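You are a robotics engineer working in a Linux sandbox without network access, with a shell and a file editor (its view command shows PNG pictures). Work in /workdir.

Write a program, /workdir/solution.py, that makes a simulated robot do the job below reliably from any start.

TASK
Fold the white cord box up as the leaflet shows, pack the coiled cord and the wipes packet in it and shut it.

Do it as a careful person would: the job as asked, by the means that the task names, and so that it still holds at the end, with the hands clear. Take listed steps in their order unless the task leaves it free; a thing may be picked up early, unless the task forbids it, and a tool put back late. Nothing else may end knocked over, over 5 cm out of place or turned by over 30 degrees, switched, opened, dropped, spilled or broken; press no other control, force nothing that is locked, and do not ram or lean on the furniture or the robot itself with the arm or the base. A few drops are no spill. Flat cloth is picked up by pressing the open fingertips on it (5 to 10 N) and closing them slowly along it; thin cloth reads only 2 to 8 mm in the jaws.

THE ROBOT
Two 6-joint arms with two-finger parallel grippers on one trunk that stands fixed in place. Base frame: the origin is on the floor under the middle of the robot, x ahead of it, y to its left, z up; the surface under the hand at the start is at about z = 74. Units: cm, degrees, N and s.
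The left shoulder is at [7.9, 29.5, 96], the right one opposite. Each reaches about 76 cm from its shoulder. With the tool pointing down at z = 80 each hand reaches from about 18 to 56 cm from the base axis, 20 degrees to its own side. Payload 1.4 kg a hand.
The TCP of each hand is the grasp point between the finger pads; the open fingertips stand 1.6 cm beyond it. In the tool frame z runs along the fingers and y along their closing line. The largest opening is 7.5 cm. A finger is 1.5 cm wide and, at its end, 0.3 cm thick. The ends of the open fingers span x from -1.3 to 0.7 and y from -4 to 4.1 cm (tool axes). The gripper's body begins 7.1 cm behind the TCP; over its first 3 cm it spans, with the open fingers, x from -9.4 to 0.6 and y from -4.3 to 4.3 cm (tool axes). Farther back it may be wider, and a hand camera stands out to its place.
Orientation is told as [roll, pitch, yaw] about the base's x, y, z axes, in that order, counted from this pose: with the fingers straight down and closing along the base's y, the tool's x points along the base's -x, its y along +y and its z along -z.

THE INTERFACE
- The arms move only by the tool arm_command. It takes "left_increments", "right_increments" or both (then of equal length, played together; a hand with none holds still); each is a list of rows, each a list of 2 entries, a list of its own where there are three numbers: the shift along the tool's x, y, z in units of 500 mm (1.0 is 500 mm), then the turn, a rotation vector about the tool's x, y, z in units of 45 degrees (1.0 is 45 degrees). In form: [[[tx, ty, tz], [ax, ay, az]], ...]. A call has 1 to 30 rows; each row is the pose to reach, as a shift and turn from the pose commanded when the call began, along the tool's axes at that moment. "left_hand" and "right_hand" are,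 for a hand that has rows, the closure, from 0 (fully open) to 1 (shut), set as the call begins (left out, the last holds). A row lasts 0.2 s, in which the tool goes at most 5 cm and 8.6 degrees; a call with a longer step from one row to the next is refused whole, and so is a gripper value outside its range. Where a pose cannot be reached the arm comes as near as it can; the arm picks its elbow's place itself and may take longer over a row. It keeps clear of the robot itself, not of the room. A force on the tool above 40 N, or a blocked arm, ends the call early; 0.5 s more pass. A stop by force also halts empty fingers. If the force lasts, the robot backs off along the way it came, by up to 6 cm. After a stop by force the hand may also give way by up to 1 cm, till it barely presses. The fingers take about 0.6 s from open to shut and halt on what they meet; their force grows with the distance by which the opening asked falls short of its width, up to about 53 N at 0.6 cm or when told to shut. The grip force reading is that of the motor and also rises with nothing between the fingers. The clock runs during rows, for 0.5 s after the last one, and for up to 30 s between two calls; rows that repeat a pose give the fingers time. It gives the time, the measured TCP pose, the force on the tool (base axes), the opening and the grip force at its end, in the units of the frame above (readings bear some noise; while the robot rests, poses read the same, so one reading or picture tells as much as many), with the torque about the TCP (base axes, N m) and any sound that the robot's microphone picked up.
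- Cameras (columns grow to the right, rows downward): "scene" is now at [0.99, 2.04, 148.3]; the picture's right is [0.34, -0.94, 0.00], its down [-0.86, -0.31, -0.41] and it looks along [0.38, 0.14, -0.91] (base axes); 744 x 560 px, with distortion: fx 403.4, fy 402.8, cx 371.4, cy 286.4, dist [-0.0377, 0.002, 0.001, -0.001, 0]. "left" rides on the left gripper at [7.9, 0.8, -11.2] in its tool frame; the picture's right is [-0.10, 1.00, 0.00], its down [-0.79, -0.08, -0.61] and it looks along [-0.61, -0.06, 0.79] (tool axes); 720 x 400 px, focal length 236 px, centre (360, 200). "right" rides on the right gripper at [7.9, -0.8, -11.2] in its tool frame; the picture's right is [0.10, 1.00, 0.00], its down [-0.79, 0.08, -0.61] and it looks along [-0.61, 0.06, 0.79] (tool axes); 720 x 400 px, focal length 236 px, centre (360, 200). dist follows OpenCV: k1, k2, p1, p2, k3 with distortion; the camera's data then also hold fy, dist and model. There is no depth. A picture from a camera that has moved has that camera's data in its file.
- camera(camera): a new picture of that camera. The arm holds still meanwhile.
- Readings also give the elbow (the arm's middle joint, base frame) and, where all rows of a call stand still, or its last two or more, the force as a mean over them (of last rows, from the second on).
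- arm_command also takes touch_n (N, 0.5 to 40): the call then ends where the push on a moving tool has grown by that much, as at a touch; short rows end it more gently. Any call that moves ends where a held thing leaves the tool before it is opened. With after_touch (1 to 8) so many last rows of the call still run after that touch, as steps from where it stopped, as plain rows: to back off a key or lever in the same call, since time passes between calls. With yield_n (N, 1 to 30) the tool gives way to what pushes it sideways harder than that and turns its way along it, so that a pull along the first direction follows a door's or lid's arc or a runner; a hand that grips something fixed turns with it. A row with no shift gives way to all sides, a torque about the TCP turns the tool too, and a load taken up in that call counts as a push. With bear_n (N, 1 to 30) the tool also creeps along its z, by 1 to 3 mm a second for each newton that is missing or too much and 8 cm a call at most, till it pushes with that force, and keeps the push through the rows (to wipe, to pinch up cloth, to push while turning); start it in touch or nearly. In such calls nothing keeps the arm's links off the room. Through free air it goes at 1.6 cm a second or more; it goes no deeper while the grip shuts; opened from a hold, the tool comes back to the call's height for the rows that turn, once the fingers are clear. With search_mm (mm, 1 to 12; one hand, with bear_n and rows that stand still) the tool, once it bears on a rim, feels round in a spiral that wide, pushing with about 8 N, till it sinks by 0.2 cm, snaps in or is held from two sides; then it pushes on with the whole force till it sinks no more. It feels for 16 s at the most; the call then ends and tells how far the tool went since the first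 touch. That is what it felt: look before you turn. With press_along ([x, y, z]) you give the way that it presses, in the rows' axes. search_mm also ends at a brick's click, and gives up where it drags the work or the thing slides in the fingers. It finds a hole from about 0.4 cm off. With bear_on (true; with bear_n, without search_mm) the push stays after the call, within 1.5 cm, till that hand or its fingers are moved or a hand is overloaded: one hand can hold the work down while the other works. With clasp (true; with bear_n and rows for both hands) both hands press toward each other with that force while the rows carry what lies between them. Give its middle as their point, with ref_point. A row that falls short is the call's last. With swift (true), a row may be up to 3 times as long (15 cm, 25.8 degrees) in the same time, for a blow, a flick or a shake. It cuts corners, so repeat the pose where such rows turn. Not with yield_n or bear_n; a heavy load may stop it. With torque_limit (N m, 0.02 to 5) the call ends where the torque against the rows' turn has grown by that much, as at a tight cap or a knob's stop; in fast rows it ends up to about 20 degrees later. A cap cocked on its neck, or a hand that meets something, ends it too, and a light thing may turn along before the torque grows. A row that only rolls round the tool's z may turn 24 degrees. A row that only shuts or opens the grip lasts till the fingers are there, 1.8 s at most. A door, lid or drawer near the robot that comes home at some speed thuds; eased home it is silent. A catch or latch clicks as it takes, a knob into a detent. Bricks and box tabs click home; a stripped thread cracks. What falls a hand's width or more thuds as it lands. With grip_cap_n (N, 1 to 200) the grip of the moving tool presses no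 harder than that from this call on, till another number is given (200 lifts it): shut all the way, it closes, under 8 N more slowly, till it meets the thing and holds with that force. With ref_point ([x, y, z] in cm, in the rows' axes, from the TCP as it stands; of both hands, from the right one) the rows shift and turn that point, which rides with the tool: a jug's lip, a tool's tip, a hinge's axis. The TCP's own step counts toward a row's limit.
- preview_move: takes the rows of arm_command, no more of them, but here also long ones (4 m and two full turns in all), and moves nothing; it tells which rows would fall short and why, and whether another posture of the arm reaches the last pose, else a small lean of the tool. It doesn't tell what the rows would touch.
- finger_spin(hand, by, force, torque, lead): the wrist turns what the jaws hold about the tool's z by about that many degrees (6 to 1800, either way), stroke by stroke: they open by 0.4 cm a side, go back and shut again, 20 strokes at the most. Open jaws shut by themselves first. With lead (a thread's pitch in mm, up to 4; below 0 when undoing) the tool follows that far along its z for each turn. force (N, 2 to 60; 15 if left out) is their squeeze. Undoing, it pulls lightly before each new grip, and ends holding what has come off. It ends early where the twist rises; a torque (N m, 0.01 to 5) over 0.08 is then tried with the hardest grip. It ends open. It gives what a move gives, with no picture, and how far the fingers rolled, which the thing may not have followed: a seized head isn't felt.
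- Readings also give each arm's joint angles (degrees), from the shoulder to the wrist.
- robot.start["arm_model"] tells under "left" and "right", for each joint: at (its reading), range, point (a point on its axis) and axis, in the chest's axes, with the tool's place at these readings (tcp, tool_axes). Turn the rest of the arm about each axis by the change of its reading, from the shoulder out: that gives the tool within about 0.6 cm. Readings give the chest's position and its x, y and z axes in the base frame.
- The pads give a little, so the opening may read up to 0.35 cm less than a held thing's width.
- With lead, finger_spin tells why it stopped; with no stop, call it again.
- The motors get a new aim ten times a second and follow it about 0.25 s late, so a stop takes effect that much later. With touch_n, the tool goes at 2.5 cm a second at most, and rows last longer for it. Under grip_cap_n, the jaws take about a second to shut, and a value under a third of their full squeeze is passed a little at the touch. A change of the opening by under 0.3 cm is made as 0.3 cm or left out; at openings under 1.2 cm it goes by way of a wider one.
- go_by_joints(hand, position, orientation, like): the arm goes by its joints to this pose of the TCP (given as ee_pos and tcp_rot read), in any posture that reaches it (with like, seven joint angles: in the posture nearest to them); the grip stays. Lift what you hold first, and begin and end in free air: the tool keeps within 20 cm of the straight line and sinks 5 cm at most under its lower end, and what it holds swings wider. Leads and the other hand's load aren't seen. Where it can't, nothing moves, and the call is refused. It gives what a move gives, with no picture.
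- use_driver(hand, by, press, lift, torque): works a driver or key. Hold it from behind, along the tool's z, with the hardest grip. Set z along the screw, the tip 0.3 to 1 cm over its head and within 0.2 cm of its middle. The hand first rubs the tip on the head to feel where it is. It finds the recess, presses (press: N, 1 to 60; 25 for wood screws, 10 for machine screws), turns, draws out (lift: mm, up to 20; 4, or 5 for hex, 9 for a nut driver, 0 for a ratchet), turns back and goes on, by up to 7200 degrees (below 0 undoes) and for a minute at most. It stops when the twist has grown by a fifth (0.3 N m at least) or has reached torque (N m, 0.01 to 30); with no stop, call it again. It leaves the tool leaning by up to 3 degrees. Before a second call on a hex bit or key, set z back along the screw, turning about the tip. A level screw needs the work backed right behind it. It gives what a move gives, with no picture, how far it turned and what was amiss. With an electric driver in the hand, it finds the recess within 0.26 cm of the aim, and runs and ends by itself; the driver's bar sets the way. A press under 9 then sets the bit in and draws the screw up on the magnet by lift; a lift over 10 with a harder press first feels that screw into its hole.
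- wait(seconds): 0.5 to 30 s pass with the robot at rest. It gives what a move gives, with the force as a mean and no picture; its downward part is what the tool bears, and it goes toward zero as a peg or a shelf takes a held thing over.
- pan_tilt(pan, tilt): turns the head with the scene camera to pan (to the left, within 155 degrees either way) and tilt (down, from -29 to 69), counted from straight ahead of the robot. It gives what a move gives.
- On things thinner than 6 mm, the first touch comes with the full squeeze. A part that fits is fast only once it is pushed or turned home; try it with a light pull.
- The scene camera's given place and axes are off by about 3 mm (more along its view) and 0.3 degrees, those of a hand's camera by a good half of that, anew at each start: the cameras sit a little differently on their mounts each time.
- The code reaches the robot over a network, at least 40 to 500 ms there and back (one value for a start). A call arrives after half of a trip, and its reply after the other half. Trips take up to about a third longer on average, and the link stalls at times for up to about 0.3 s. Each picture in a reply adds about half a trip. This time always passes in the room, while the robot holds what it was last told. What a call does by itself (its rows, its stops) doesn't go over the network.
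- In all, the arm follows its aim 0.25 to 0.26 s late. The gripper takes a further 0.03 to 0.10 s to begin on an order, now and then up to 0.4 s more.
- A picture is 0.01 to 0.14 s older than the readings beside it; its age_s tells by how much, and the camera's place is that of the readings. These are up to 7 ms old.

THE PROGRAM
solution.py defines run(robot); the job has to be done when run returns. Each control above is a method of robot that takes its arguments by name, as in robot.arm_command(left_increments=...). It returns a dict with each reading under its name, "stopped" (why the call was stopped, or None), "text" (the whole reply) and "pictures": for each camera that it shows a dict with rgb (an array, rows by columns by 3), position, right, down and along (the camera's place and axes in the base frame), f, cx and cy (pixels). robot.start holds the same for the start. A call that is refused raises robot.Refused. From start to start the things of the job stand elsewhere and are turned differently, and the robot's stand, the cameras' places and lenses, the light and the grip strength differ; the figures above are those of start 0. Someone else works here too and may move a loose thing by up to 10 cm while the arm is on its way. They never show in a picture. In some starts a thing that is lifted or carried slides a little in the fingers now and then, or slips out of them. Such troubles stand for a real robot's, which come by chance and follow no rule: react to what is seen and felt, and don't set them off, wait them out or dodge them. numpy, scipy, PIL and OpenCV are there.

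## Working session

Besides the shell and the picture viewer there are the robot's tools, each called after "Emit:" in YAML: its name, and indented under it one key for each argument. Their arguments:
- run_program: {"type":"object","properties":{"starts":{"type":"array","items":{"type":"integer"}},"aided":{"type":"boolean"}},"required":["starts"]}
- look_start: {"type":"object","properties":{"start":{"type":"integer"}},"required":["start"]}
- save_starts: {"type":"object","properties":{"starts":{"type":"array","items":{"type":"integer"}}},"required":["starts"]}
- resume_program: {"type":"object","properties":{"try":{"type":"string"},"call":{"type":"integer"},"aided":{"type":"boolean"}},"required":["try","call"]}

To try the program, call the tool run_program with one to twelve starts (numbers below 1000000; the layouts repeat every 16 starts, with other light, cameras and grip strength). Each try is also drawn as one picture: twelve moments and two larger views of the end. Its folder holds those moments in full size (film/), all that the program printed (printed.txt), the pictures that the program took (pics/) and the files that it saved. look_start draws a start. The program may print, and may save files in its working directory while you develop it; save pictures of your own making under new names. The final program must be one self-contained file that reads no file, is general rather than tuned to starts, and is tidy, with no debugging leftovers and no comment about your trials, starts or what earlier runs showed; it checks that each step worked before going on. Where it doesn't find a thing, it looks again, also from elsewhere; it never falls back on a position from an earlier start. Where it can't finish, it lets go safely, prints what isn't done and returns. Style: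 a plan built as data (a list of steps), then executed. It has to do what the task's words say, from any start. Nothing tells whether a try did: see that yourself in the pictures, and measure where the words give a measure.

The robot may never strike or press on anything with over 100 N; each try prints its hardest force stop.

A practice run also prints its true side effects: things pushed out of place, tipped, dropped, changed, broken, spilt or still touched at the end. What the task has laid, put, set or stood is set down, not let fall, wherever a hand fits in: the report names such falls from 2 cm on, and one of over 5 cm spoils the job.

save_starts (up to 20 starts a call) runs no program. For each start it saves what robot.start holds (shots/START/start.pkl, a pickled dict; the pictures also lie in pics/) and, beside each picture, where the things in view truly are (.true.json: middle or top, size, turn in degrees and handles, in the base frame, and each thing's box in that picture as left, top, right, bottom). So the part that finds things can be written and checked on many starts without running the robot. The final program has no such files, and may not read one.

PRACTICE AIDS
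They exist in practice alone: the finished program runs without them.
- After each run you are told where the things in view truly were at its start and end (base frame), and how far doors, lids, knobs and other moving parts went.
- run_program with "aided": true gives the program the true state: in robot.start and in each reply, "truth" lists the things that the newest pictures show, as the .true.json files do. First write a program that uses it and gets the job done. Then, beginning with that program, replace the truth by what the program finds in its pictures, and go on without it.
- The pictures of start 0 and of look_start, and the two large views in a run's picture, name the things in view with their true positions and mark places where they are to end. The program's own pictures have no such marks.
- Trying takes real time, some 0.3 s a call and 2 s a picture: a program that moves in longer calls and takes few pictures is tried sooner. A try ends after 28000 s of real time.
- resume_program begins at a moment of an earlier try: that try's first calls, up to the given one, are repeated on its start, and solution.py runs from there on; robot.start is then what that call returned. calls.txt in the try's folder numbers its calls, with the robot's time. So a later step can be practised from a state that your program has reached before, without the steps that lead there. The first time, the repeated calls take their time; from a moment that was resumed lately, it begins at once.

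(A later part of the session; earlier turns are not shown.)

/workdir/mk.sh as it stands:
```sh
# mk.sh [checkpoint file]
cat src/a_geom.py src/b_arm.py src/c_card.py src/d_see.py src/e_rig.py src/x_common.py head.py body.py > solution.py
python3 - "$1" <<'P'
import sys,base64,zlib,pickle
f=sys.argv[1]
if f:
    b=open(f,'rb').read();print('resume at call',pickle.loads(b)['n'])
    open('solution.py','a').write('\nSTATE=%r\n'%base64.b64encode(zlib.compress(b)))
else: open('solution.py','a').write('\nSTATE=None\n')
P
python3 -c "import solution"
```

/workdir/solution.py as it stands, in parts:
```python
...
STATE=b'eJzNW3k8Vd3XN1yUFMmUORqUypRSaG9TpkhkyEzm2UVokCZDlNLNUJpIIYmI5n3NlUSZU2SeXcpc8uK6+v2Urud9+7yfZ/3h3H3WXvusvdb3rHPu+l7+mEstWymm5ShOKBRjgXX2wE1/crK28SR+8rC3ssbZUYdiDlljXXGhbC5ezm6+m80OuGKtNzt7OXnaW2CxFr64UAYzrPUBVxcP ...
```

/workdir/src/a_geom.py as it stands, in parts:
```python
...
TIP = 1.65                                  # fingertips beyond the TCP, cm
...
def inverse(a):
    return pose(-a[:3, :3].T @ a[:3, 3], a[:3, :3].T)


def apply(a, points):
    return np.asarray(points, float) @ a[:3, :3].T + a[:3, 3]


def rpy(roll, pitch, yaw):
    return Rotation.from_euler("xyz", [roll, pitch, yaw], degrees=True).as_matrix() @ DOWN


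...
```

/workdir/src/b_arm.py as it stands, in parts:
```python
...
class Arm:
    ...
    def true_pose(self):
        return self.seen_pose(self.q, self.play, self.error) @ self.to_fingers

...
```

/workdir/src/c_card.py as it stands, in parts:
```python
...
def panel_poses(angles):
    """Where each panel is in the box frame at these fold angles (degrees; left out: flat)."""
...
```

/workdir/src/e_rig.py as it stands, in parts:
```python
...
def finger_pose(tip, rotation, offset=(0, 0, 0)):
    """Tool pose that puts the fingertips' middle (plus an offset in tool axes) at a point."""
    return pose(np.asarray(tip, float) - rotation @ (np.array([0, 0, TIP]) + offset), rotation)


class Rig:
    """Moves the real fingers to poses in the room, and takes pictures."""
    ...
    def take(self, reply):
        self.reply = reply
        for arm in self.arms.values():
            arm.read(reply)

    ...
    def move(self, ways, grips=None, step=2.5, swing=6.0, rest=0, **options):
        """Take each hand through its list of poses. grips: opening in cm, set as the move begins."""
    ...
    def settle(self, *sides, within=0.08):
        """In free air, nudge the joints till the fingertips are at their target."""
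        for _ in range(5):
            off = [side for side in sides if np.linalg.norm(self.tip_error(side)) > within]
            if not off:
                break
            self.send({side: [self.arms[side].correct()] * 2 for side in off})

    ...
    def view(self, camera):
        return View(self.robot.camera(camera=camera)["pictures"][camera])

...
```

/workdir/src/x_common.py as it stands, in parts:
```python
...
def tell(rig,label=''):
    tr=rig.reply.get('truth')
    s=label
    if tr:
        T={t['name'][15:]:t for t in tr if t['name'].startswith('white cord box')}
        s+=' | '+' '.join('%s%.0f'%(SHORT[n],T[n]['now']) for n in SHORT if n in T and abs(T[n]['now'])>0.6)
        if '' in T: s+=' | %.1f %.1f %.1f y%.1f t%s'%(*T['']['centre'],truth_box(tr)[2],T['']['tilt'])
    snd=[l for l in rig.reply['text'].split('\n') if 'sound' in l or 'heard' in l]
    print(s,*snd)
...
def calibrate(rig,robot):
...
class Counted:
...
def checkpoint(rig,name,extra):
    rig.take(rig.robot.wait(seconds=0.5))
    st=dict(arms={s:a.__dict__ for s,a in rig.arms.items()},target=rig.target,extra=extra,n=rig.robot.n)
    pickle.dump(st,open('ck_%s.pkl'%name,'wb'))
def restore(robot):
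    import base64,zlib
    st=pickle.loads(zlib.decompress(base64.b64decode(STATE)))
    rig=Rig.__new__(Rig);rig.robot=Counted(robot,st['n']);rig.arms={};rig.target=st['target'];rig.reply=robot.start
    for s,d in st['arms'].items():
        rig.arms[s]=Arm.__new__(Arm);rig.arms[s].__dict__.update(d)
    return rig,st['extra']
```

Emit:
resume_program:
  try: "009_start4"
  call: 73
  aided: true

```text
start 4: the program ran to its end; ended at 124 s after 19 calls; force stops 0; side effects: cord box is still touched; picture: runs/010_start4/film.png
truly, at the start (base frame, cm): white cord box middle [37.6, 4.7, 74.1], turned -91.0 degrees; coiled cord middle [48.0, 26.0, 74.8], turned 103.0 degrees; white cord box inside top [37.8, 4.7, 74.3], turned -91.0 degrees; wipes packet middle [33.4, -21.0, 74.8], turned 142.0 degrees; white cord box right front ear middle [28.6, -6.0, 74.1], turned to -0.0 degrees (shut 90.0, open 0.0); white cord box right side middle [37.5, -6.1, 74.1], turned to -0.0 degrees (shut 90.0, open 0.0); white cord box right back ear middle [46.0, -6.1, 74.1], turned to 0.0 degrees (shut 90.0, open 0.0); white cord box front wall middle [29.0, 4.8, 74.1], turned to -0.0 degrees (shut 90.0, open 0.0); white cord box left front ear middle [28.9, 15.5, 74.1], turned to -0.0 degrees (shut 90.0, open 0.0); white cord box wall top middle [26.3, 4.8, 74.1], turned to -0.0 degrees (shut 90.0, open 0.0); white cord box inner wall middle [23.6, 4.8, 74.1], turned to 0.0 degrees (shut 90.0, open 0.0); white cord box left side middle [37.7, 15.5, 74.1], turned to -0.0 degrees (shut 90.0, open 0.0); white cord box back wall middle [46.2, 4.6, 74.1], turned to -0.0 degrees (shut 90.0, open 0.0); white cord box right lid wing middle [54.5, -5.2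, 74.1], turned to 0.0 degrees (shut 90.0, open 0.0); white cord box left back ear middle [46.3, 15.3, 74.1], turned to 0.0 degrees (shut 90.0, open 0.0); white cord box lid middle [54.3, 4.5, 74.1], turned to -0.0 degrees (shut 90.0, open 0.0)
truly, at the end (base frame, cm): white cord box middle [37.6, 4.7, 74.1], turned -91.0 degrees; coiled cord middle [48.0, 26.0, 74.8], turned 103.0 degrees; white cord box inside top [37.8, 4.7, 74.3], turned -91.0 degrees; wipes packet middle [33.4, -21.0, 74.8], turned 142.0 degrees; white cord box right side middle [37.5, -6.1, 74.1], turned to 0.0 degrees (shut 90.0, open 0.0); white cord box left side middle [37.7, 15.5, 74.2], turned to 0.1 degrees (shut 90.0, open 0.0); white cord box front wall middle [29.0, 4.8, 74.1], turned to 0.0 degrees (shut 90.0, open 0.0); white cord box back wall middle [46.2, 4.6, 74.1], turned to 0.0 degrees (shut 90.0, open 0.0); white cord box right back ear middle [46.0, -6.1, 74.2], turned to 0.0 degrees (shut 90.0, open 0.0); white cord box right front ear middle [28.6, -5.9, 74.2], turned to -0.0 degrees (shut 90.0, open 0.0); white cord box left back ear middle [46.3, 15.4, 74.2], turned to 0.1 degrees (shut 90.0, open 0.0); white cord box left front ear middle [28.9, 15.6, 74.2], turned to 0.0 degrees (shut 90.0, open 0.0); white cord box wall top middle [26.3, 4.8, 74.2], turned to -0.0 degrees (shut 90.0, open 0.0); white cord box inner wall middle [23.6, 4.9, 74.2], turned to -0.0 degrees (shut 90.0, open 0.0); white cord box lid middle [54.3, 4.5, 74.2], turned to -0.0 degrees (shut 90.0, open 0.0); white cord box right lid wing middle [54.5, -5.2, 74.2], turned to 0.0 degrees (shut 90.0, open 0.0)
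truly, parts that move: white cord box right front ear turns from 90 (shut) to 0 (open) degrees: -0 at the start, -0 to -0 on the way, -0 at the end; white cord box right side turns from 90 (shut) to 0 (open) degrees: -0 at the start, -0 to -0 on the way, 0 at the end; white cord box right back ear turns from 90 (shut) to 0 (open) degrees: 0 at the start, 0 to 0 on the way, 0 at the end; white cord box front wall turns from 90 (shut) to 0 (open) degrees: -0 at the start, -0 to -0 on the way, 0 at the end; white cord box left front ear turns from 90 (shut) to 0 (open) degrees: -0 at the start, -0 to -0 on the way, 0 at the end; white cord box wall top turns from 90 (shut) to 0 (open) degrees: -0 at the start, -0 to -0 on the way, -0 at the end; white cord box inner wall turns from 90 (shut) to 0 (open) degrees: 0 at the start, 0 to 0 on the way, -0 at the end; white cord box left side turns from 90 (shut) to 0 (open) degrees: -0 at the start, -0 to 0.1 on the way, 0.1 at the end
[ 0.  12.  -0.2] l tip [ 0.89 13.    0.09] err [0.89 1.   0.29] F [-5.  2.  7.] w 0.00 |  | 37.6 4.7 74.1 y-0.6 t0
[ 0.  12.1  0.4] l tip [ 0.92 13.    0.29] err [ 0.92  0.89 -0.12] F [ 2.  3. -3.] w 0.00 |  | 37.6 4.7 74.1 y-0.6 t0
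[ 0.  12.1  0.7] l tip [ 0.91 12.94  0.41] err [ 0.91  0.85 -0.25] F [ 4.  3. -4.] w 0.00 |  | 37.6 4.7 74.1 y-0.6 t0
[ 0. 12.  1.] l tip [ 0.12 12.32  0.77] err [ 0.12  0.31 -0.27] F [ 4.  2. -3.] w 0.00 |  | 37.6 4.7 74.1 y-0.6 t0
[ 0.  11.9  1.5] l tip [-0.12 11.91  1.24] err [-0.12  0.06 -0.3 ] F [ 6.  2. -4.] w 0.00 |  | 37.6 4.7 74.1 y-0.6 t0
[ 0.  11.6  2. ] l tip [-0.07 11.75  1.83] err [-0.07  0.13 -0.17] F [ 5.  2. -4.] w 0.00 |  | 37.6 4.7 74.1 y-0.6 t0
[ 0.  11.3  2.5] l tip [-0.24 11.24  2.32] err [-0.24 -0.01 -0.21] F [ 5.  2. -4.] w 0.00 |  | 37.6 4.7 74.1 y-0.6 t0
[ 0.  10.8  3. ] l tip [-0.16 10.85  2.8 ] err [-0.16  0.05 -0.19] F [ 6.  2. -3.] w 0.00 |  | 37.6 4.7 74.1 y-0.6 t0
[ 0.  10.   3.5] l tip [-0.08 10.1   3.33] err [-0.08  0.12 -0.17] F [ 5.  2. -3.] w 0.00 |  | 37.6 4.7 74.1 y-0.6 t0
[0.  9.1 3.8] l tip [-0.13  9.18  3.64] err [-0.13  0.11 -0.16] F [ 5.  2. -4.] w 0.00 |  | 37.6 4.7 74.1 y-0.6 t0
[0.  8.4 3.8] l tip [-0.14  8.53  3.64] err [-0.14  0.11 -0.21] F [ 5.  2. -4.] w 0.00 |  | 37.6 4.7 74.1 y-0.6 t0
[ 0.  14.   4.5] l tip [ 0.19 14.15  4.38] err [ 0.19  0.15 -0.12] F [-5. -3.  2.] w 0.00 |  | 37.6 4.7 74.1 y-0.6 t0
wait 1 |  | 37.6 4.7 74.1 y-0.6 t0
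wait 5 |  | 37.6 4.7 74.1 y-0.8 t0
wait 20 |  | 37.6 4.7 74.1 y-0.8 t0
```

```bash
cd /workdir; cat > head.py <<'E'
def run(robot):
    global rig,box
    if STATE: rig,box=restore(robot)
    else:
        rig=Rig(Counted(robot));box=calibrate(rig,rig.robot);checkpoint(rig,'cal',box)
    try: exp()
    except Failure as e: print('FAIL',e);tell(rig)
OFF={'left':np.zeros(3),'right':np.zeros(3)}
def P(tip,o,off=(0,0,0)): return box@finger_pose(tip,rpy(*o),off)
def hand(rig,side,box):
    a=rig.arms[side]
    return '%s %s F %s'%(side[0],apply(inverse(box)@a.true_pose(),OFF[side]+(0,0,TIP)),a.force.round(0))
def go(side,tip,o,step=1.0,say=True,**kw):
    tips=tip if np.ndim(tip)==2 else [tip]
    rig.move({side:[P(t,o,OFF[side]) for t in tips]},step=step,**kw)
    if say: tell(rig,str(np.round(tips[-1],1))+' '+hand(rig,side,box))
def wait(t): rig.take(rig.robot.wait(seconds=t));tell(rig,'wait %g'%t)
def pol(r,a): return r*np.cos(np.radians(a)),r*np.sin(np.radians(a))
E
cat > body.py <<'E'
def exp():
    go('left',(0,15,-0.1),(-50,0,0),.5,say=False)
    go('left',(0,15,2),(-50,0,0),.5,say=False)
    for roll,width in ((-20,0),(-10,0),(-45,3),(-25,3),(-55,3)):
        print('==',roll,width)
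        o=(roll,0,0);OFF['left'][1]=width/2+0.1 if width else 0
        go('left',(0,15,2),o,1,grips={'left':width},say=False);rig.settle('left')
        go('left',(0,14.2,-0.3),o,.4)
        go('left',(0,12.2,-0.3),o,.3)
        go('left',(0,12.2,0.6),o,.2)
        go('left',(0,12.1,1.2),o,.2)
        go('left',(0,11.8,1.8),o,.2)
        go('left',(0,15,2),o,.6)
E
sh mk.sh runs/009_start4/ck_a.pkl
```

```text
resume at call 73
```

Emit:
resume_program:
  try: "009_start4"
  call: 73
  aided: true

```text
start 4: the program ran to its end; ended at 158 s after 55 calls; force stops 0; side effects: cord box is still touched; picture: runs/011_start4/film.png
truly, at the start (base frame, cm): white cord box middle [37.6, 4.7, 74.1], turned -91.0 degrees; coiled cord middle [48.0, 26.0, 74.8], turned 103.0 degrees; white cord box inside top [37.8, 4.7, 74.3], turned -91.0 degrees; wipes packet middle [33.4, -21.0, 74.8], turned 142.0 degrees; white cord box right front ear middle [28.6, -6.0, 74.1], turned to -0.0 degrees (shut 90.0, open 0.0); white cord box right side middle [37.5, -6.1, 74.1], turned to -0.0 degrees (shut 90.0, open 0.0); white cord box right back ear middle [46.0, -6.1, 74.1], turned to 0.0 degrees (shut 90.0, open 0.0); white cord box front wall middle [29.0, 4.8, 74.1], turned to -0.0 degrees (shut 90.0, open 0.0); white cord box left front ear middle [28.9, 15.5, 74.1], turned to -0.0 degrees (shut 90.0, open 0.0); white cord box wall top middle [26.3, 4.8, 74.1], turned to -0.0 degrees (shut 90.0, open 0.0); white cord box inner wall middle [23.6, 4.8, 74.1], turned to 0.0 degrees (shut 90.0, open 0.0); white cord box left side middle [37.7, 15.5, 74.1], turned to -0.0 degrees (shut 90.0, open 0.0); white cord box back wall middle [46.2, 4.6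, 74.1], turned to -0.0 degrees (shut 90.0, open 0.0); white cord box right lid wing middle [54.5, -5.2, 74.1], turned to 0.0 degrees (shut 90.0, open 0.0); white cord box left back ear middle [46.3, 15.3, 74.1], turned to 0.0 degrees (shut 90.0, open 0.0); white cord box lid middle [54.3, 4.5, 74.1], turned to -0.0 degrees (shut 90.0, open 0.0)
truly, at the end (base frame, cm): white cord box middle [37.6, 4.7, 74.1], turned -91.0 degrees; coiled cord middle [48.0, 26.0, 74.8], turned 103.0 degrees; white cord box inside top [37.8, 4.7, 74.3], turned -91.0 degrees; wipes packet middle [33.4, -21.0, 74.8], turned 142.0 degrees; white cord box left side middle [37.7, 15.5, 74.1], turned to 0.0 degrees (shut 90.0, open 0.0); white cord box right side middle [37.5, -6.0, 74.2], turned to 0.0 degrees (shut 90.0, open 0.0); white cord box front wall middle [29.0, 4.8, 74.2], turned to 0.0 degrees (shut 90.0, open 0.0); white cord box back wall middle [46.2, 4.6, 74.1], turned to 0.0 degrees (shut 90.0, open 0.0); white cord box left back ear middle [46.3, 15.4, 74.2], turned to 0.1 degrees (shut 90.0, open 0.0); white cord box right back ear middle [46.0, -6.1, 74.2], turned to 0.0 degrees (shut 90.0, open 0.0); white cord box left front ear middle [28.9, 15.6, 74.2], turned to 0.0 degrees (shut 90.0, open 0.0); white cord box right front ear middle [28.6, -5.9, 74.2], turned to -0.0 degrees (shut 90.0, open 0.0); white cord box wall top middle [26.3, 4.9, 74.2], turned to -0.0 degrees (shut 90.0, open 0.0); white cord box inner wall middle [23.6, 4.9, 74.2], turned to -0.0 degrees (shut 90.0, open 0.0); white cord box lid middle [54.3, 4.6, 74.2], turned to -0.0 degrees (shut 90.0, open 0.0); white cord box right lid wing middle [54.5, -5.1, 74.2], turned to 0.0 degrees (shut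 90.0, open 0.0)
truly, parts that move: white cord box right front ear turns from 90 (shut) to 0 (open) degrees: -0 at the start, -0 to -0 on the way, -0 at the end; white cord box right side turns from 90 (shut) to 0 (open) degrees: -0 at the start, -0 to -0 on the way, 0 at the end; white cord box right back ear turns from 90 (shut) to 0 (open) degrees: 0 at the start, 0 to 0 on the way, 0 at the end; white cord box front wall turns from 90 (shut) to 0 (open) degrees: -0 at the start, -0 to -0 on the way, 0 at the end; white cord box left front ear turns from 90 (shut) to 0 (open) degrees: -0 at the start, -0 to -0 on the way, 0 at the end; white cord box wall top turns from 90 (shut) to 0 (open) degrees: -0 at the start, -0 to -0 on the way, -0 at the end; white cord box inner wall turns from 90 (shut) to 0 (open) degrees: 0 at the start, 0 to 0 on the way, -0 at the end; white cord box left side turns from 90 (shut) to 0 (open) degrees: -0 at the start, -0 to 1.4 on the way, 0 at the end
4  -0.04] F [1. 4. 6.] |  | 37.6 4.7 74.1 y-0.6 t0
[ 0.  12.2 -0.3] l [ 0.14 13.66 -0.02] F [-4.  7.  8.] |  | 37.6 4.7 74.1 y-0.6 t0
[ 0.  12.2  0.6] l [ 0.16 12.99  0.39] F [-0.  2. -4.] |  | 37.6 4.7 74.1 y-0.6 t0
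[ 0.  12.1  1.2] l [ 0.35 12.44  1.13] F [ 0.  1. -4.] |  | 37.6 4.7 74.1 y-0.6 t0
[ 0.  11.8  1.8] l [ 0.16 12.18  1.65] F [-0.  1. -4.] |  | 37.6 4.7 74.1 y-0.6 t0
[ 0 15  2] l [-0.05 15.21  1.81] F [ 6. -1. -4.] |  | 37.6 4.7 74.1 y-0.6 t0
== -10 0
[ 0.  14.2 -0.3] l [-0.13 14.31 -0.08] F [-0.  2.  6.] |  | 37.6 4.7 74.1 y-0.8 t0
[ 0.  12.2 -0.3] l [ 0.12 13.34 -0.06] F [-6.  5.  6.] |  | 37.6 4.7 74.1 y-0.8 t0
[ 0.  12.2  0.6] l [ 0.   13.12  0.31] F [-0.  2. -4.] | Ls1 | 37.6 4.7 74.1 y-0.8 t0
[ 0.  12.1  1.2] l [ 0.17 12.36  1.06] F [ 0.  1. -4.] | Ls1 | 37.6 4.7 74.1 y-0.8 t0
[ 0.  11.8  1.8] l [ 0.15 12.07  1.62] F [ 0.  0. -3.] | Ls1 | 37.6 4.7 74.1 y-0.8 t0
[ 0 15  2] l [-0.09 15.08  1.9 ] F [ 5. -2. -3.] | Ls1 | 37.6 4.7 74.1 y-0.8 t0
== -45 3
[ 0.  14.2 -0.3] l [-0.1  14.45  0.08] F [-0.  2.  5.] | Ls1 | 37.6 4.7 74.1 y-0.8 t0
[ 0.  12.2 -0.3] l [ 0.3  13.02  0.15] F [5. 8. 0.] | Ls1 | 37.6 4.7 74.1 y-0.8 t0
[ 0.  12.2  0.6] l [-0.01 13.05  0.24] F [ 5.  5. -4.] | Ls1 | 37.6 4.7 74.1 y-0.8 t0
[ 0.  12.1  1.2] l [-0.28 12.22  0.88] F [ 4.  2. -4.] |  | 37.6 4.7 74.1 y-0.8 t0
[ 0.  11.8  1.8] l [-0.14 11.99  1.52] F [ 4.  2. -5.] |  | 37.6 4.7 74.1 y-0.8 t0
[ 0 15  2] l [ 0.23 15.04  1.86] F [-7. -3.  2.] |  | 37.6 4.7 74.1 y-0.8 t0
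== -25 3
[ 0.  14.2 -0.3] l [-0.13 14.44 -0.02] F [-0.  2.  7.] |  | 37.6 4.7 74.1 y-0.6 t0
[ 0.  12.2 -0.3] l [ 0.08 13.61 -0.  ] F [-5.  6.  8.] |  | 37.6 4.7 74.1 y-0.6 t0
[ 0.  12.2  0.6] l [ 0.34 13.09  0.23] F [ 2.  3. -5.] | Ls1 | 37.6 4.7 74.1 y-0.6 t0
[ 0.  12.1  1.2] l [ 0.23 12.49  0.98] F [ 1.  0. -3.] | Ls1 | 37.6 4.7 74.1 y-0.6 t0
[ 0.  11.8  1.8] l [ 0.2  12.25  1.55] F [-0.  1. -4.] | Ls1 | 37.6 4.7 74.1 y-0.6 t0
[ 0 15  2] l [-0.1  15.21  1.85] F [ 5. -1. -4.] | Ls1 | 37.6 4.7 74.1 y-0.6 t0
== -55 3
[ 0.  14.2 -0.3] l [-0.19 14.36  0.12] F [-1.  4.  8.] | Ls1 | 37.6 4.7 74.1 y-0.6 t0
[ 0.  12.2 -0.3] l [ 0.3  13.02  0.18] F [4. 9. 0.] | Ls1 | 37.6 4.7 74.1 y-0.6 t0
[ 0.  12.2  0.6] l [ 0.11 13.06  0.28] F [ 4.  7. -5.] | Ls1 | 37.6 4.7 74.1 y-0.6 t0
[ 0.  12.1  1.2] l [-0.2  12.17  0.93] F [ 4.  2. -5.] |  | 37.6 4.7 74.1 y-0.6 t0
[ 0.  11.8  1.8] l [-0.19 11.95  1.52] F [ 5.  4. -3.] |  | 37.6 4.7 74.1 y-0.6 t0
[ 0 15  2] l [ 0.19 15.16  1.91] F [-5. -3.  3.] |  | 37.6 4.7 74.1 y-0.6 t0
```

```bash
cd /workdir; sed -i "s/'%s%.0f'%(SHORT\[n\],T\[n\]\['now'\])/'%s%.1f'%(SHORT[n],T[n]['now'])/; s/>0.6)/>0.25)/" src/x_common.py
cat > body.py <<'E'
def exp():
    go('left',(0,15,-0.1),(-50,0,0),.5,say=False)
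    go('left',(0,15,2),(-50,0,0),.5,say=False)
    go('right',(0,-4,-1.6),(25,0,0),.3)
    for roll,width in ((-15,0),(-30,3),(-5,3)):
        print('==',roll,width)
        o=(roll,0,0);OFF['left'][1]=width/2+0.1 if width else 0
        go('left',(0,15,2),o,1,grips={'left':width},say=False);rig.settle('left')
        go('left',(0,13.8,-0.1),o,.4,say=False)
        go('left',(0,10.5,-0.1),o,.3)
        for w in (0.2,0.5,0.8,1.2,1.6,2.2): go('left',(0,10.5,w),o,.2)
        go('left',(0,15,2),o,.6)
E
sh mk.sh runs/009_start4/ck_a.pkl
```

```text
resume at call 73
```

Emit:
resume_program:
  try: "009_start4"
  call: 73
  aided: true

```text
start 4: the program ran to its end; ended at 114 s after 25 calls; force stops 1, the hardest at 40 N; side effects: cord box is still touched; cord box left side is still touched; picture: runs/012_start4/film.png
truly, at the start (base frame, cm): white cord box middle [37.6, 4.7, 74.1], turned -91.0 degrees; coiled cord middle [48.0, 26.0, 74.8], turned 103.0 degrees; white cord box inside top [37.8, 4.7, 74.3], turned -91.0 degrees; wipes packet middle [33.4, -21.0, 74.8], turned 142.0 degrees; white cord box right front ear middle [28.6, -6.0, 74.1], turned to -0.0 degrees (shut 90.0, open 0.0); white cord box right side middle [37.5, -6.1, 74.1], turned to -0.0 degrees (shut 90.0, open 0.0); white cord box right back ear middle [46.0, -6.1, 74.1], turned to 0.0 degrees (shut 90.0, open 0.0); white cord box front wall middle [29.0, 4.8, 74.1], turned to -0.0 degrees (shut 90.0, open 0.0); white cord box left front ear middle [28.9, 15.5, 74.1], turned to -0.0 degrees (shut 90.0, open 0.0); white cord box wall top middle [26.3, 4.8, 74.1], turned to -0.0 degrees (shut 90.0, open 0.0); white cord box inner wall middle [23.6, 4.8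, 74.1], turned to 0.0 degrees (shut 90.0, open 0.0); white cord box left side middle [37.7, 15.5, 74.1], turned to -0.0 degrees (shut 90.0, open 0.0); white cord box back wall middle [46.2, 4.6, 74.1], turned to -0.0 degrees (shut 90.0, open 0.0); white cord box right lid wing middle [54.5, -5.2, 74.1], turned to 0.0 degrees (shut 90.0, open 0.0); white cord box left back ear middle [46.3, 15.3, 74.1], turned to 0.0 degrees (shut 90.0, open 0.0); white cord box lid middle [54.3, 4.5, 74.1], turned to -0.0 degrees (shut 90.0, open 0.0)
truly, at the end (base frame, cm): white cord box middle [37.6, 4.7, 74.1], turned -91.0 degrees; coiled cord middle [48.0, 26.0, 74.8], turned 103.0 degrees; white cord box inside top [37.8, 4.7, 74.3], turned -91.0 degrees; wipes packet middle [33.4, -21.0, 74.8], turned 142.0 degrees; white cord box left side middle [37.7, 15.5, 74.2], turned to 0.5 degrees (shut 90.0, open 0.0); white cord box right side middle [37.5, -6.0, 74.2], turned to 0.0 degrees (shut 90.0, open 0.0); white cord box left back ear middle [46.3, 15.4, 74.2], turned to 0.1 degrees (shut 90.0, open 0.0); white cord box left front ear middle [28.9, 15.6, 74.2], turned to 0.0 degrees (shut 90.0, open 0.0); white cord box front wall middle [29.0, 4.8, 74.2], turned to 0.0 degrees (shut 90.0, open 0.0); white cord box back wall middle [46.2, 4.6, 74.1], turned to 0.0 degrees (shut 90.0, open 0.0); white cord box right back ear middle [46.0, -6.1, 74.2], turned to 0.0 degrees (shut 90.0, open 0.0); white cord box right front ear middle [28.6, -5.9, 74.2], turned to 0.0 degrees (shut 90.0, open 0.0); white cord box wall top middle [26.3, 4.8, 74.2], turned to -0.0 degrees (shut 90.0, open 0.0); white cord box inner wall middle [23.6, 4.9, 74.2], turned to -0.0 degrees (shut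 90.0, open 0.0); white cord box left lid wing middle [54.7, 14.2, 74.2], turned to -0.0 degrees (shut 90.0, open 0.0); white cord box lid middle [54.3, 4.5, 74.2], turned to -0.0 degrees (shut 90.0, open 0.0)
truly, parts that move: white cord box right front ear turns from 90 (shut) to 0 (open) degrees: -0 at the start, -0 to -0 on the way, 0 at the end; white cord box right side turns from 90 (shut) to 0 (open) degrees: -0 at the start, -0 to -0 on the way, 0 at the end; white cord box right back ear turns from 90 (shut) to 0 (open) degrees: 0 at the start, 0 to 0 on the way, 0 at the end; white cord box front wall turns from 90 (shut) to 0 (open) degrees: -0 at the start, -0 to -0 on the way, 0 at the end; white cord box left front ear turns from 90 (shut) to 0 (open) degrees: -0 at the start, -0 to -0 on the way, 0 at the end; white cord box wall top turns from 90 (shut) to 0 (open) degrees: -0 at the start, -0 to -0 on the way, -0 at the end; white cord box inner wall turns from 90 (shut) to 0 (open) degrees: 0 at the start, 0 to 0 on the way, -0 at the end; white cord box left side turns from 90 (shut) to 0 (open) degrees: -0 at the start, -0 to 3.3 on the way, 0.5 at the end
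[ 0.  -4.  -1.6] r [-0.24 -3.84  0.19] F [-3. -6. 13.] |  | 37.6 4.7 74.1 y-0.6 t0
== -15 0
[ 0.  10.5 -0.1] l [ 0.12 12.98 -0.07] F [-6.  9.  7.] |  | 37.6 4.7 74.1 y-0.8 t0
[ 0.  10.5  0.2] l [ 0.14 13.    0.07] F [-1.  8. -2.] |  | 37.6 4.7 74.1 y-0.8 t0
[ 0.  10.5  0.5] l [ 0.15 13.01  0.1 ] F [-1.  6. -3.] |  | 37.6 4.7 74.1 y-0.8 t0
[ 0.  10.5  0.8] l [ 0.12 13.    0.15] F [ 0.  6. -5.] | Ls0.4 | 37.6 4.7 74.1 y-0.8 t0
[ 0.  10.5  1.2] l [ 0.12 12.98  0.39] F [ 1.  7. -5.] | Ls3.3 | 37.6 4.7 74.1 y-0.8 t0
[ 0.  10.5  1.6] l [ 0.08 11.07  1.43] F [ 1.  0. -4.] | Ls0.5 | 37.6 4.7 74.1 y-0.8 t0
[ 0.  10.5  2.2] l [ 0.21 10.82  1.97] F [-0. -0. -4.] | Ls0.5 | 37.6 4.7 74.1 y-0.8 t0
[ 0 15  2] l [ 0.   15.19  1.92] F [ 5. -1. -3.] | Ls0.5 | 37.6 4.7 74.1 y-0.8 t0
== -30 3
FAIL a move was cut short: stopped in row 11 (left hand): the force on the tool passed its limit at 40 N (the readings are from after the stop); the commanded pose is now the measured one
 | Ls0.5 | 37.6 4.7 74.1 y-0.8 t0
```

```bash
cd /workdir; cat > body.py <<'E'
def exp():
    go('left',(0,15,0.2),(-50,0,0),.5,say=False)
    go('left',(0,15,2),(-50,0,0),.5,say=False)
    go('right',(0,-4,-1.6),(25,0,0),.3)
    for u,roll,width,push in ((0,-15,0,2.6),(-9,-15,0,2.6)):
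        print('==',roll,width)
        o=(roll,0,0);OFF['left'][1]=width/2+0.1 if width else 0
        go('left',(u,15,2),o,1,grips={'left':width},say=False);rig.settle('left')
        go('left',(u,13.5,-0.1),o,.4,say=False)
        go('left',(u,13.1-push,-0.1),o,.3)
        go('left',(u,13.1-push-0.3,2.2),o,1.2)
        rig.view('left')
        go('left',(u,15,2),o,1)
        wait(3)
E
sh mk.sh runs/009_start4/ck_a.pkl
```

```text
resume at call 73
```

Emit:
resume_program:
  try: "009_start4"
  call: 73
  aided: true

```text
start 4: the program ran to its end; ended at 117 s after 25 calls; force stops 0; side effects: cord box is still touched; picture: runs/013_start4/film.png
truly, at the start (base frame, cm): white cord box middle [37.6, 4.7, 74.1], turned -91.0 degrees; coiled cord middle [48.0, 26.0, 74.8], turned 103.0 degrees; white cord box inside top [37.8, 4.7, 74.3], turned -91.0 degrees; wipes packet middle [33.4, -21.0, 74.8], turned 142.0 degrees; white cord box right front ear middle [28.6, -6.0, 74.1], turned to -0.0 degrees (shut 90.0, open 0.0); white cord box right side middle [37.5, -6.1, 74.1], turned to -0.0 degrees (shut 90.0, open 0.0); white cord box right back ear middle [46.0, -6.1, 74.1], turned to 0.0 degrees (shut 90.0, open 0.0); white cord box front wall middle [29.0, 4.8, 74.1], turned to -0.0 degrees (shut 90.0, open 0.0); white cord box left front ear middle [28.9, 15.5, 74.1], turned to -0.0 degrees (shut 90.0, open 0.0); white cord box wall top middle [26.3, 4.8, 74.1], turned to -0.0 degrees (shut 90.0, open 0.0); white cord box inner wall middle [23.6, 4.8, 74.1], turned to 0.0 degrees (shut 90.0, open 0.0); white cord box left side middle [37.7, 15.5, 74.1], turned to -0.0 degrees (shut 90.0, open 0.0); white cord box back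 wall middle [46.2, 4.6, 74.1], turned to -0.0 degrees (shut 90.0, open 0.0); white cord box right lid wing middle [54.5, -5.2, 74.1], turned to 0.0 degrees (shut 90.0, open 0.0); white cord box left back ear middle [46.3, 15.3, 74.1], turned to 0.0 degrees (shut 90.0, open 0.0); white cord box lid middle [54.3, 4.5, 74.1], turned to -0.0 degrees (shut 90.0, open 0.0)
truly, at the end (base frame, cm): white cord box middle [37.6, 4.7, 74.1], turned -90.0 degrees; coiled cord middle [48.0, 26.0, 74.8], turned 103.0 degrees; white cord box inside top [37.7, 4.7, 74.3], turned -90.0 degrees; wipes packet middle [33.4, -21.0, 74.8], turned 142.0 degrees; white cord box left front ear middle [28.8, 15.5, 74.2], turned to -0.0 degrees (shut 90.0, open 0.0); white cord box right side middle [37.5, -6.0, 74.1], turned to 0.0 degrees (shut 90.0, open 0.0); white cord box front wall middle [28.9, 4.8, 74.1], turned to 0.0 degrees (shut 90.0, open 0.0); white cord box back wall middle [46.2, 4.7, 74.1], turned to 0.0 degrees (shut 90.0, open 0.0); white cord box right back ear middle [46.1, -6.1, 74.2], turned to 0.0 degrees (shut 90.0, open 0.0); white cord box right front ear middle [28.7, -6.0, 74.2], turned to 0.0 degrees (shut 90.0, open 0.0); white cord box left side middle [37.7, 15.5, 74.2], turned to 0.1 degrees (shut 90.0, open 0.0); white cord box wall top middle [26.3, 4.8, 74.2], turned to -0.0 degrees (shut 90.0, open 0.0); white cord box inner wall middle [23.6, 4.8, 74.2], turned to -0.0 degrees (shut 90.0, open 0.0); white cord box lid middle [54.3, 4.6, 74.2], turned to -0.0 degrees (shut 90.0, open 0.0); white cord box left back ear middle [46.2, 15.4, 74.2], turned to 0.1 degrees (shut 90.0, open 0.0); white cord box right lid wing middle [54.5, -5.1, 74.2], turned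 to 0.0 degrees (shut 90.0, open 0.0)
truly, parts that move: white cord box right front ear turns from 90 (shut) to 0 (open) degrees: -0 at the start, -0 to -0 on the way, 0 at the end; white cord box right side turns from 90 (shut) to 0 (open) degrees: -0 at the start, -0 to -0 on the way, 0 at the end; white cord box right back ear turns from 90 (shut) to 0 (open) degrees: 0 at the start, 0 to 0 on the way, 0 at the end; white cord box front wall turns from 90 (shut) to 0 (open) degrees: -0 at the start, -0 to -0 on the way, 0 at the end; white cord box left front ear turns from 90 (shut) to 0 (open) degrees: -0 at the start, -0 to 12.9 on the way, -0 at the end; white cord box wall top turns from 90 (shut) to 0 (open) degrees: -0 at the start, -0 to -0 on the way, -0 at the end; white cord box inner wall turns from 90 (shut) to 0 (open) degrees: 0 at the start, 0 to 0 on the way, -0 at the end; white cord box left side turns from 90 (shut) to 0 (open) degrees: -0 at the start, -0 to 8.4 on the way, 0.1 at the end
[ 0.  -4.  -1.6] r [-0.24 -3.84  0.19] F [-3. -6. 13.] |  | 37.6 4.7 74.1 y-0.6 t0
== -15 0
[ 0.  10.5 -0.1] l [ 0.   12.99 -0.06] F [-6.  9.  7.] |  | 37.6 4.7 74.1 y-0.8 t0
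[ 0.  10.2  2.2] l [ 0.21 11.57  1.67] F [ 0.  2. -4.] |  | 37.6 4.7 74.1 y-0.8 t0
[ 0 15  2] l [-0.02 15.1   1.93] F [ 5. -1. -3.] |  | 37.6 4.7 74.1 y-0.8 t0
wait 3 |  | 37.6 4.7 74.1 y-0.8 t0
== -15 0
[-9.  10.5 -0.1] l [-9.18 12.9  -0.08] F [-4. 10. 12.] |  | 37.6 4.7 74.1 y-0.6 t0
[-9.  10.2  2.2] l [-9.17 12.68  1.51] F [-0.  7. -4.] | Ls8.3 Lf12.6 | 37.6 4.7 74.1 y-0.4 t0
[-9 15  2] l [-9.37 15.19  2.02] F [ 3. -1. -3.] |  | 37.6 4.7 74.1 y-0.4 t0
wait 3 |  | 37.6 4.7 74.1 y-0.4 t0
```

```bash
cd /workdir; cat > body.py <<'E'
def exp():
    go('left',(0,15,0.2),(-50,0,0),.5,say=False)
    go('left',(0,15,2),(-50,0,0),.5,say=False)
    go('right',(0,-4,-1.6),(25,0,0),.3)
    u=-9;o=(-15,0,0)
    go('left',(u,15,2),o,1,say=False);rig.settle('left')
    go('left',(u,13.5,-0.1),o,.4,say=False)
    go('left',(u,10.5,-0.1),o,.3)
    for s in (5,10,15,20,25,30,36):
        T=panel_poses({'left side':s,'left front ear':1.5*s})['left front ear']
        p=apply(T,(u,12.96-2.4,0.15))+(0,0,0.9)
        go('left',p,(-15+s*.3,0,0),0.8)
    rig.view('left')
    go('left',(u-1,16,5),o,1)
    wait(1);wait(10)
    checkpoint(rig,'c',box)
E
sh mk.sh runs/009_start4/ck_a.pkl
```

```text
resume at call 73
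```

Emit:
resume_program:
  try: "009_start4"
  call: 73
  aided: true

```text
start 4: the program ran to its end; ended at 116 s after 22 calls; force stops 0; side effects: cord box is still touched; picture: runs/014_start4/film.png
truly, at the start (base frame, cm): white cord box middle [37.6, 4.7, 74.1], turned -91.0 degrees; coiled cord middle [48.0, 26.0, 74.8], turned 103.0 degrees; white cord box inside top [37.8, 4.7, 74.3], turned -91.0 degrees; wipes packet middle [33.4, -21.0, 74.8], turned 142.0 degrees; white cord box right front ear middle [28.6, -6.0, 74.1], turned to -0.0 degrees (shut 90.0, open 0.0); white cord box right side middle [37.5, -6.1, 74.1], turned to -0.0 degrees (shut 90.0, open 0.0); white cord box right back ear middle [46.0, -6.1, 74.1], turned to 0.0 degrees (shut 90.0, open 0.0); white cord box front wall middle [29.0, 4.8, 74.1], turned to -0.0 degrees (shut 90.0, open 0.0); white cord box left front ear middle [28.9, 15.5, 74.1], turned to -0.0 degrees (shut 90.0, open 0.0); white cord box wall top middle [26.3, 4.8, 74.1], turned to -0.0 degrees (shut 90.0, open 0.0); white cord box inner wall middle [23.6, 4.8, 74.1], turned to 0.0 degrees (shut 90.0, open 0.0); white cord box left side middle [37.7, 15.5, 74.1], turned to -0.0 degrees (shut 90.0, open 0.0); white cord box back wall middle [46.2, 4.6, 74.1], turned to -0.0 degrees (shut 90.0, open 0.0); white cord box right lid wing middle [54.5, -5.2, 74.1], turned to 0.0 degrees (shut 90.0, open 0.0); white cord box left back ear middle [46.3, 15.3, 74.1], turned to 0.0 degrees (shut 90.0, open 0.0); white cord box lid middle [54.3, 4.5, 74.1], turned to -0.0 degrees (shut 90.0, open 0.0)
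truly, at the end (base frame, cm): white cord box middle [37.6, 4.7, 74.1], turned -90.0 degrees; coiled cord middle [48.0, 26.0, 74.8], turned 103.0 degrees; white cord box inside top [37.7, 4.7, 74.3], turned -90.0 degrees; wipes packet middle [33.4, -21.0, 74.8], turned 142.0 degrees; white cord box right side middle [37.5, -6.0, 74.1], turned to 0.0 degrees (shut 90.0, open 0.0); white cord box left front ear middle [28.8, 15.6, 74.2], turned to -0.0 degrees (shut 90.0, open 0.0); white cord box front wall middle [28.9, 4.8, 74.1], turned to 0.0 degrees (shut 90.0, open 0.0); white cord box back wall middle [46.2, 4.7, 74.1], turned to 0.0 degrees (shut 90.0, open 0.0); white cord box right back ear middle [46.1, -6.1, 74.2], turned to 0.0 degrees (shut 90.0, open 0.0); white cord box right front ear middle [28.7, -6.0, 74.2], turned to -0.0 degrees (shut 90.0, open 0.0); white cord box wall top middle [26.3, 4.8, 74.2], turned to -0.0 degrees (shut 90.0, open 0.0); white cord box left side middle [37.7, 15.5, 74.2], turned to 0.5 degrees (shut 90.0, open 0.0); white cord box inner wall middle [23.6, 4.8, 74.2], turned to -0.0 degrees (shut 90.0, open 0.0); white cord box lid middle [54.3, 4.6, 74.2], turned to -0.0 degrees (shut 90.0, open 0.0); white cord box left back ear middle [46.2, 15.4, 74.2], turned to 0.1 degrees (shut 90.0, open 0.0); white cord box right lid wing middle [54.5, -5.1, 74.2], turned to 0.0 degrees (shut 90.0, open 0.0)
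truly, parts that move: white cord box right front ear turns from 90 (shut) to 0 (open) degrees: -0 at the start, -0 to -0 on the way, -0 at the end; white cord box right side turns from 90 (shut) to 0 (open) degrees: -0 at the start, -0 to -0 on the way, 0 at the end; white cord box right back ear turns from 90 (shut) to 0 (open) degrees: 0 at the start, 0 to 0 on the way, 0 at the end; white cord box front wall turns from 90 (shut) to 0 (open) degrees: -0 at the start, -0 to -0 on the way, 0 at the end; white cord box left front ear turns from 90 (shut) to 0 (open) degrees: -0 at the start, -0 to 8.4 on the way, -0 at the end; white cord box wall top turns from 90 (shut) to 0 (open) degrees: -0 at the start, -0 to -0 on the way, -0 at the end; white cord box inner wall turns from 90 (shut) to 0 (open) degrees: 0 at the start, 0 to 0 on the way, -0 at the end; white cord box left side turns from 90 (shut) to 0 (open) degrees: -0 at the start, -0 to 5.7 on the way, 0.5 at the end
[ 0.  -4.  -1.6] r [-0.26 -3.83  0.19] F [-3. -5. 12.] |  | 37.6 4.7 74.1 y-0.6 t0
[-9.  10.5 -0.1] l [-9.15 12.87 -0.1 ] F [-4. 11. 11.] |  | 37.6 4.7 74.1 y-0.8 t0
[-9.  10.5  1.6] l [-9.09 12.77  1.04] F [ 0.  7. -4.] | Ls5.7 Lf8.4 | 37.6 4.7 74.1 y-0.6 t0
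[-8.9 10.4  2.2] l [-8.4  10.52  2.18] F [-0.  1. -4.] | Ls0.5 | 37.6 4.7 74.1 y-0.4 t0
[-8.8 10.2  2.7] l [-8.35 10.06  2.82] F [ 0.  2. -4.] | Ls0.5 | 37.6 4.7 74.1 y-0.4 t0
[-8.6  9.9  3.2] l [-8.32  9.72  3.37] F [-0.  0. -4.] | Ls0.5 | 37.6 4.7 74.1 y-0.4 t0
[-8.4  9.6  3.7] l [-8.05  9.3   3.85] F [-3.  3.  0.] | Ls0.5 | 37.6 4.7 74.1 y-0.2 t0
[-8.1  9.2  4. ] l [-7.98  9.12  3.95] F [-5.  4.  0.] | Ls0.5 | 37.6 4.7 74.1 y-0.2 t0
[-7.7  8.7  4.3] l [-7.62  8.5   4.25] F [-6.  4.  1.] | Ls0.5 | 37.6 4.7 74.1 y-0.2 t0
[-10  16   5] l [-9.75 16.23  5.13] F [ 4. -1. -1.] | Ls0.5 | 37.6 4.7 74.1 y-0.4 t0
wait 1 | Ls0.5 | 37.6 4.7 74.1 y-0.4 t0
wait 10 | Ls0.5 | 37.6 4.7 74.1 y-0.4 t0
```

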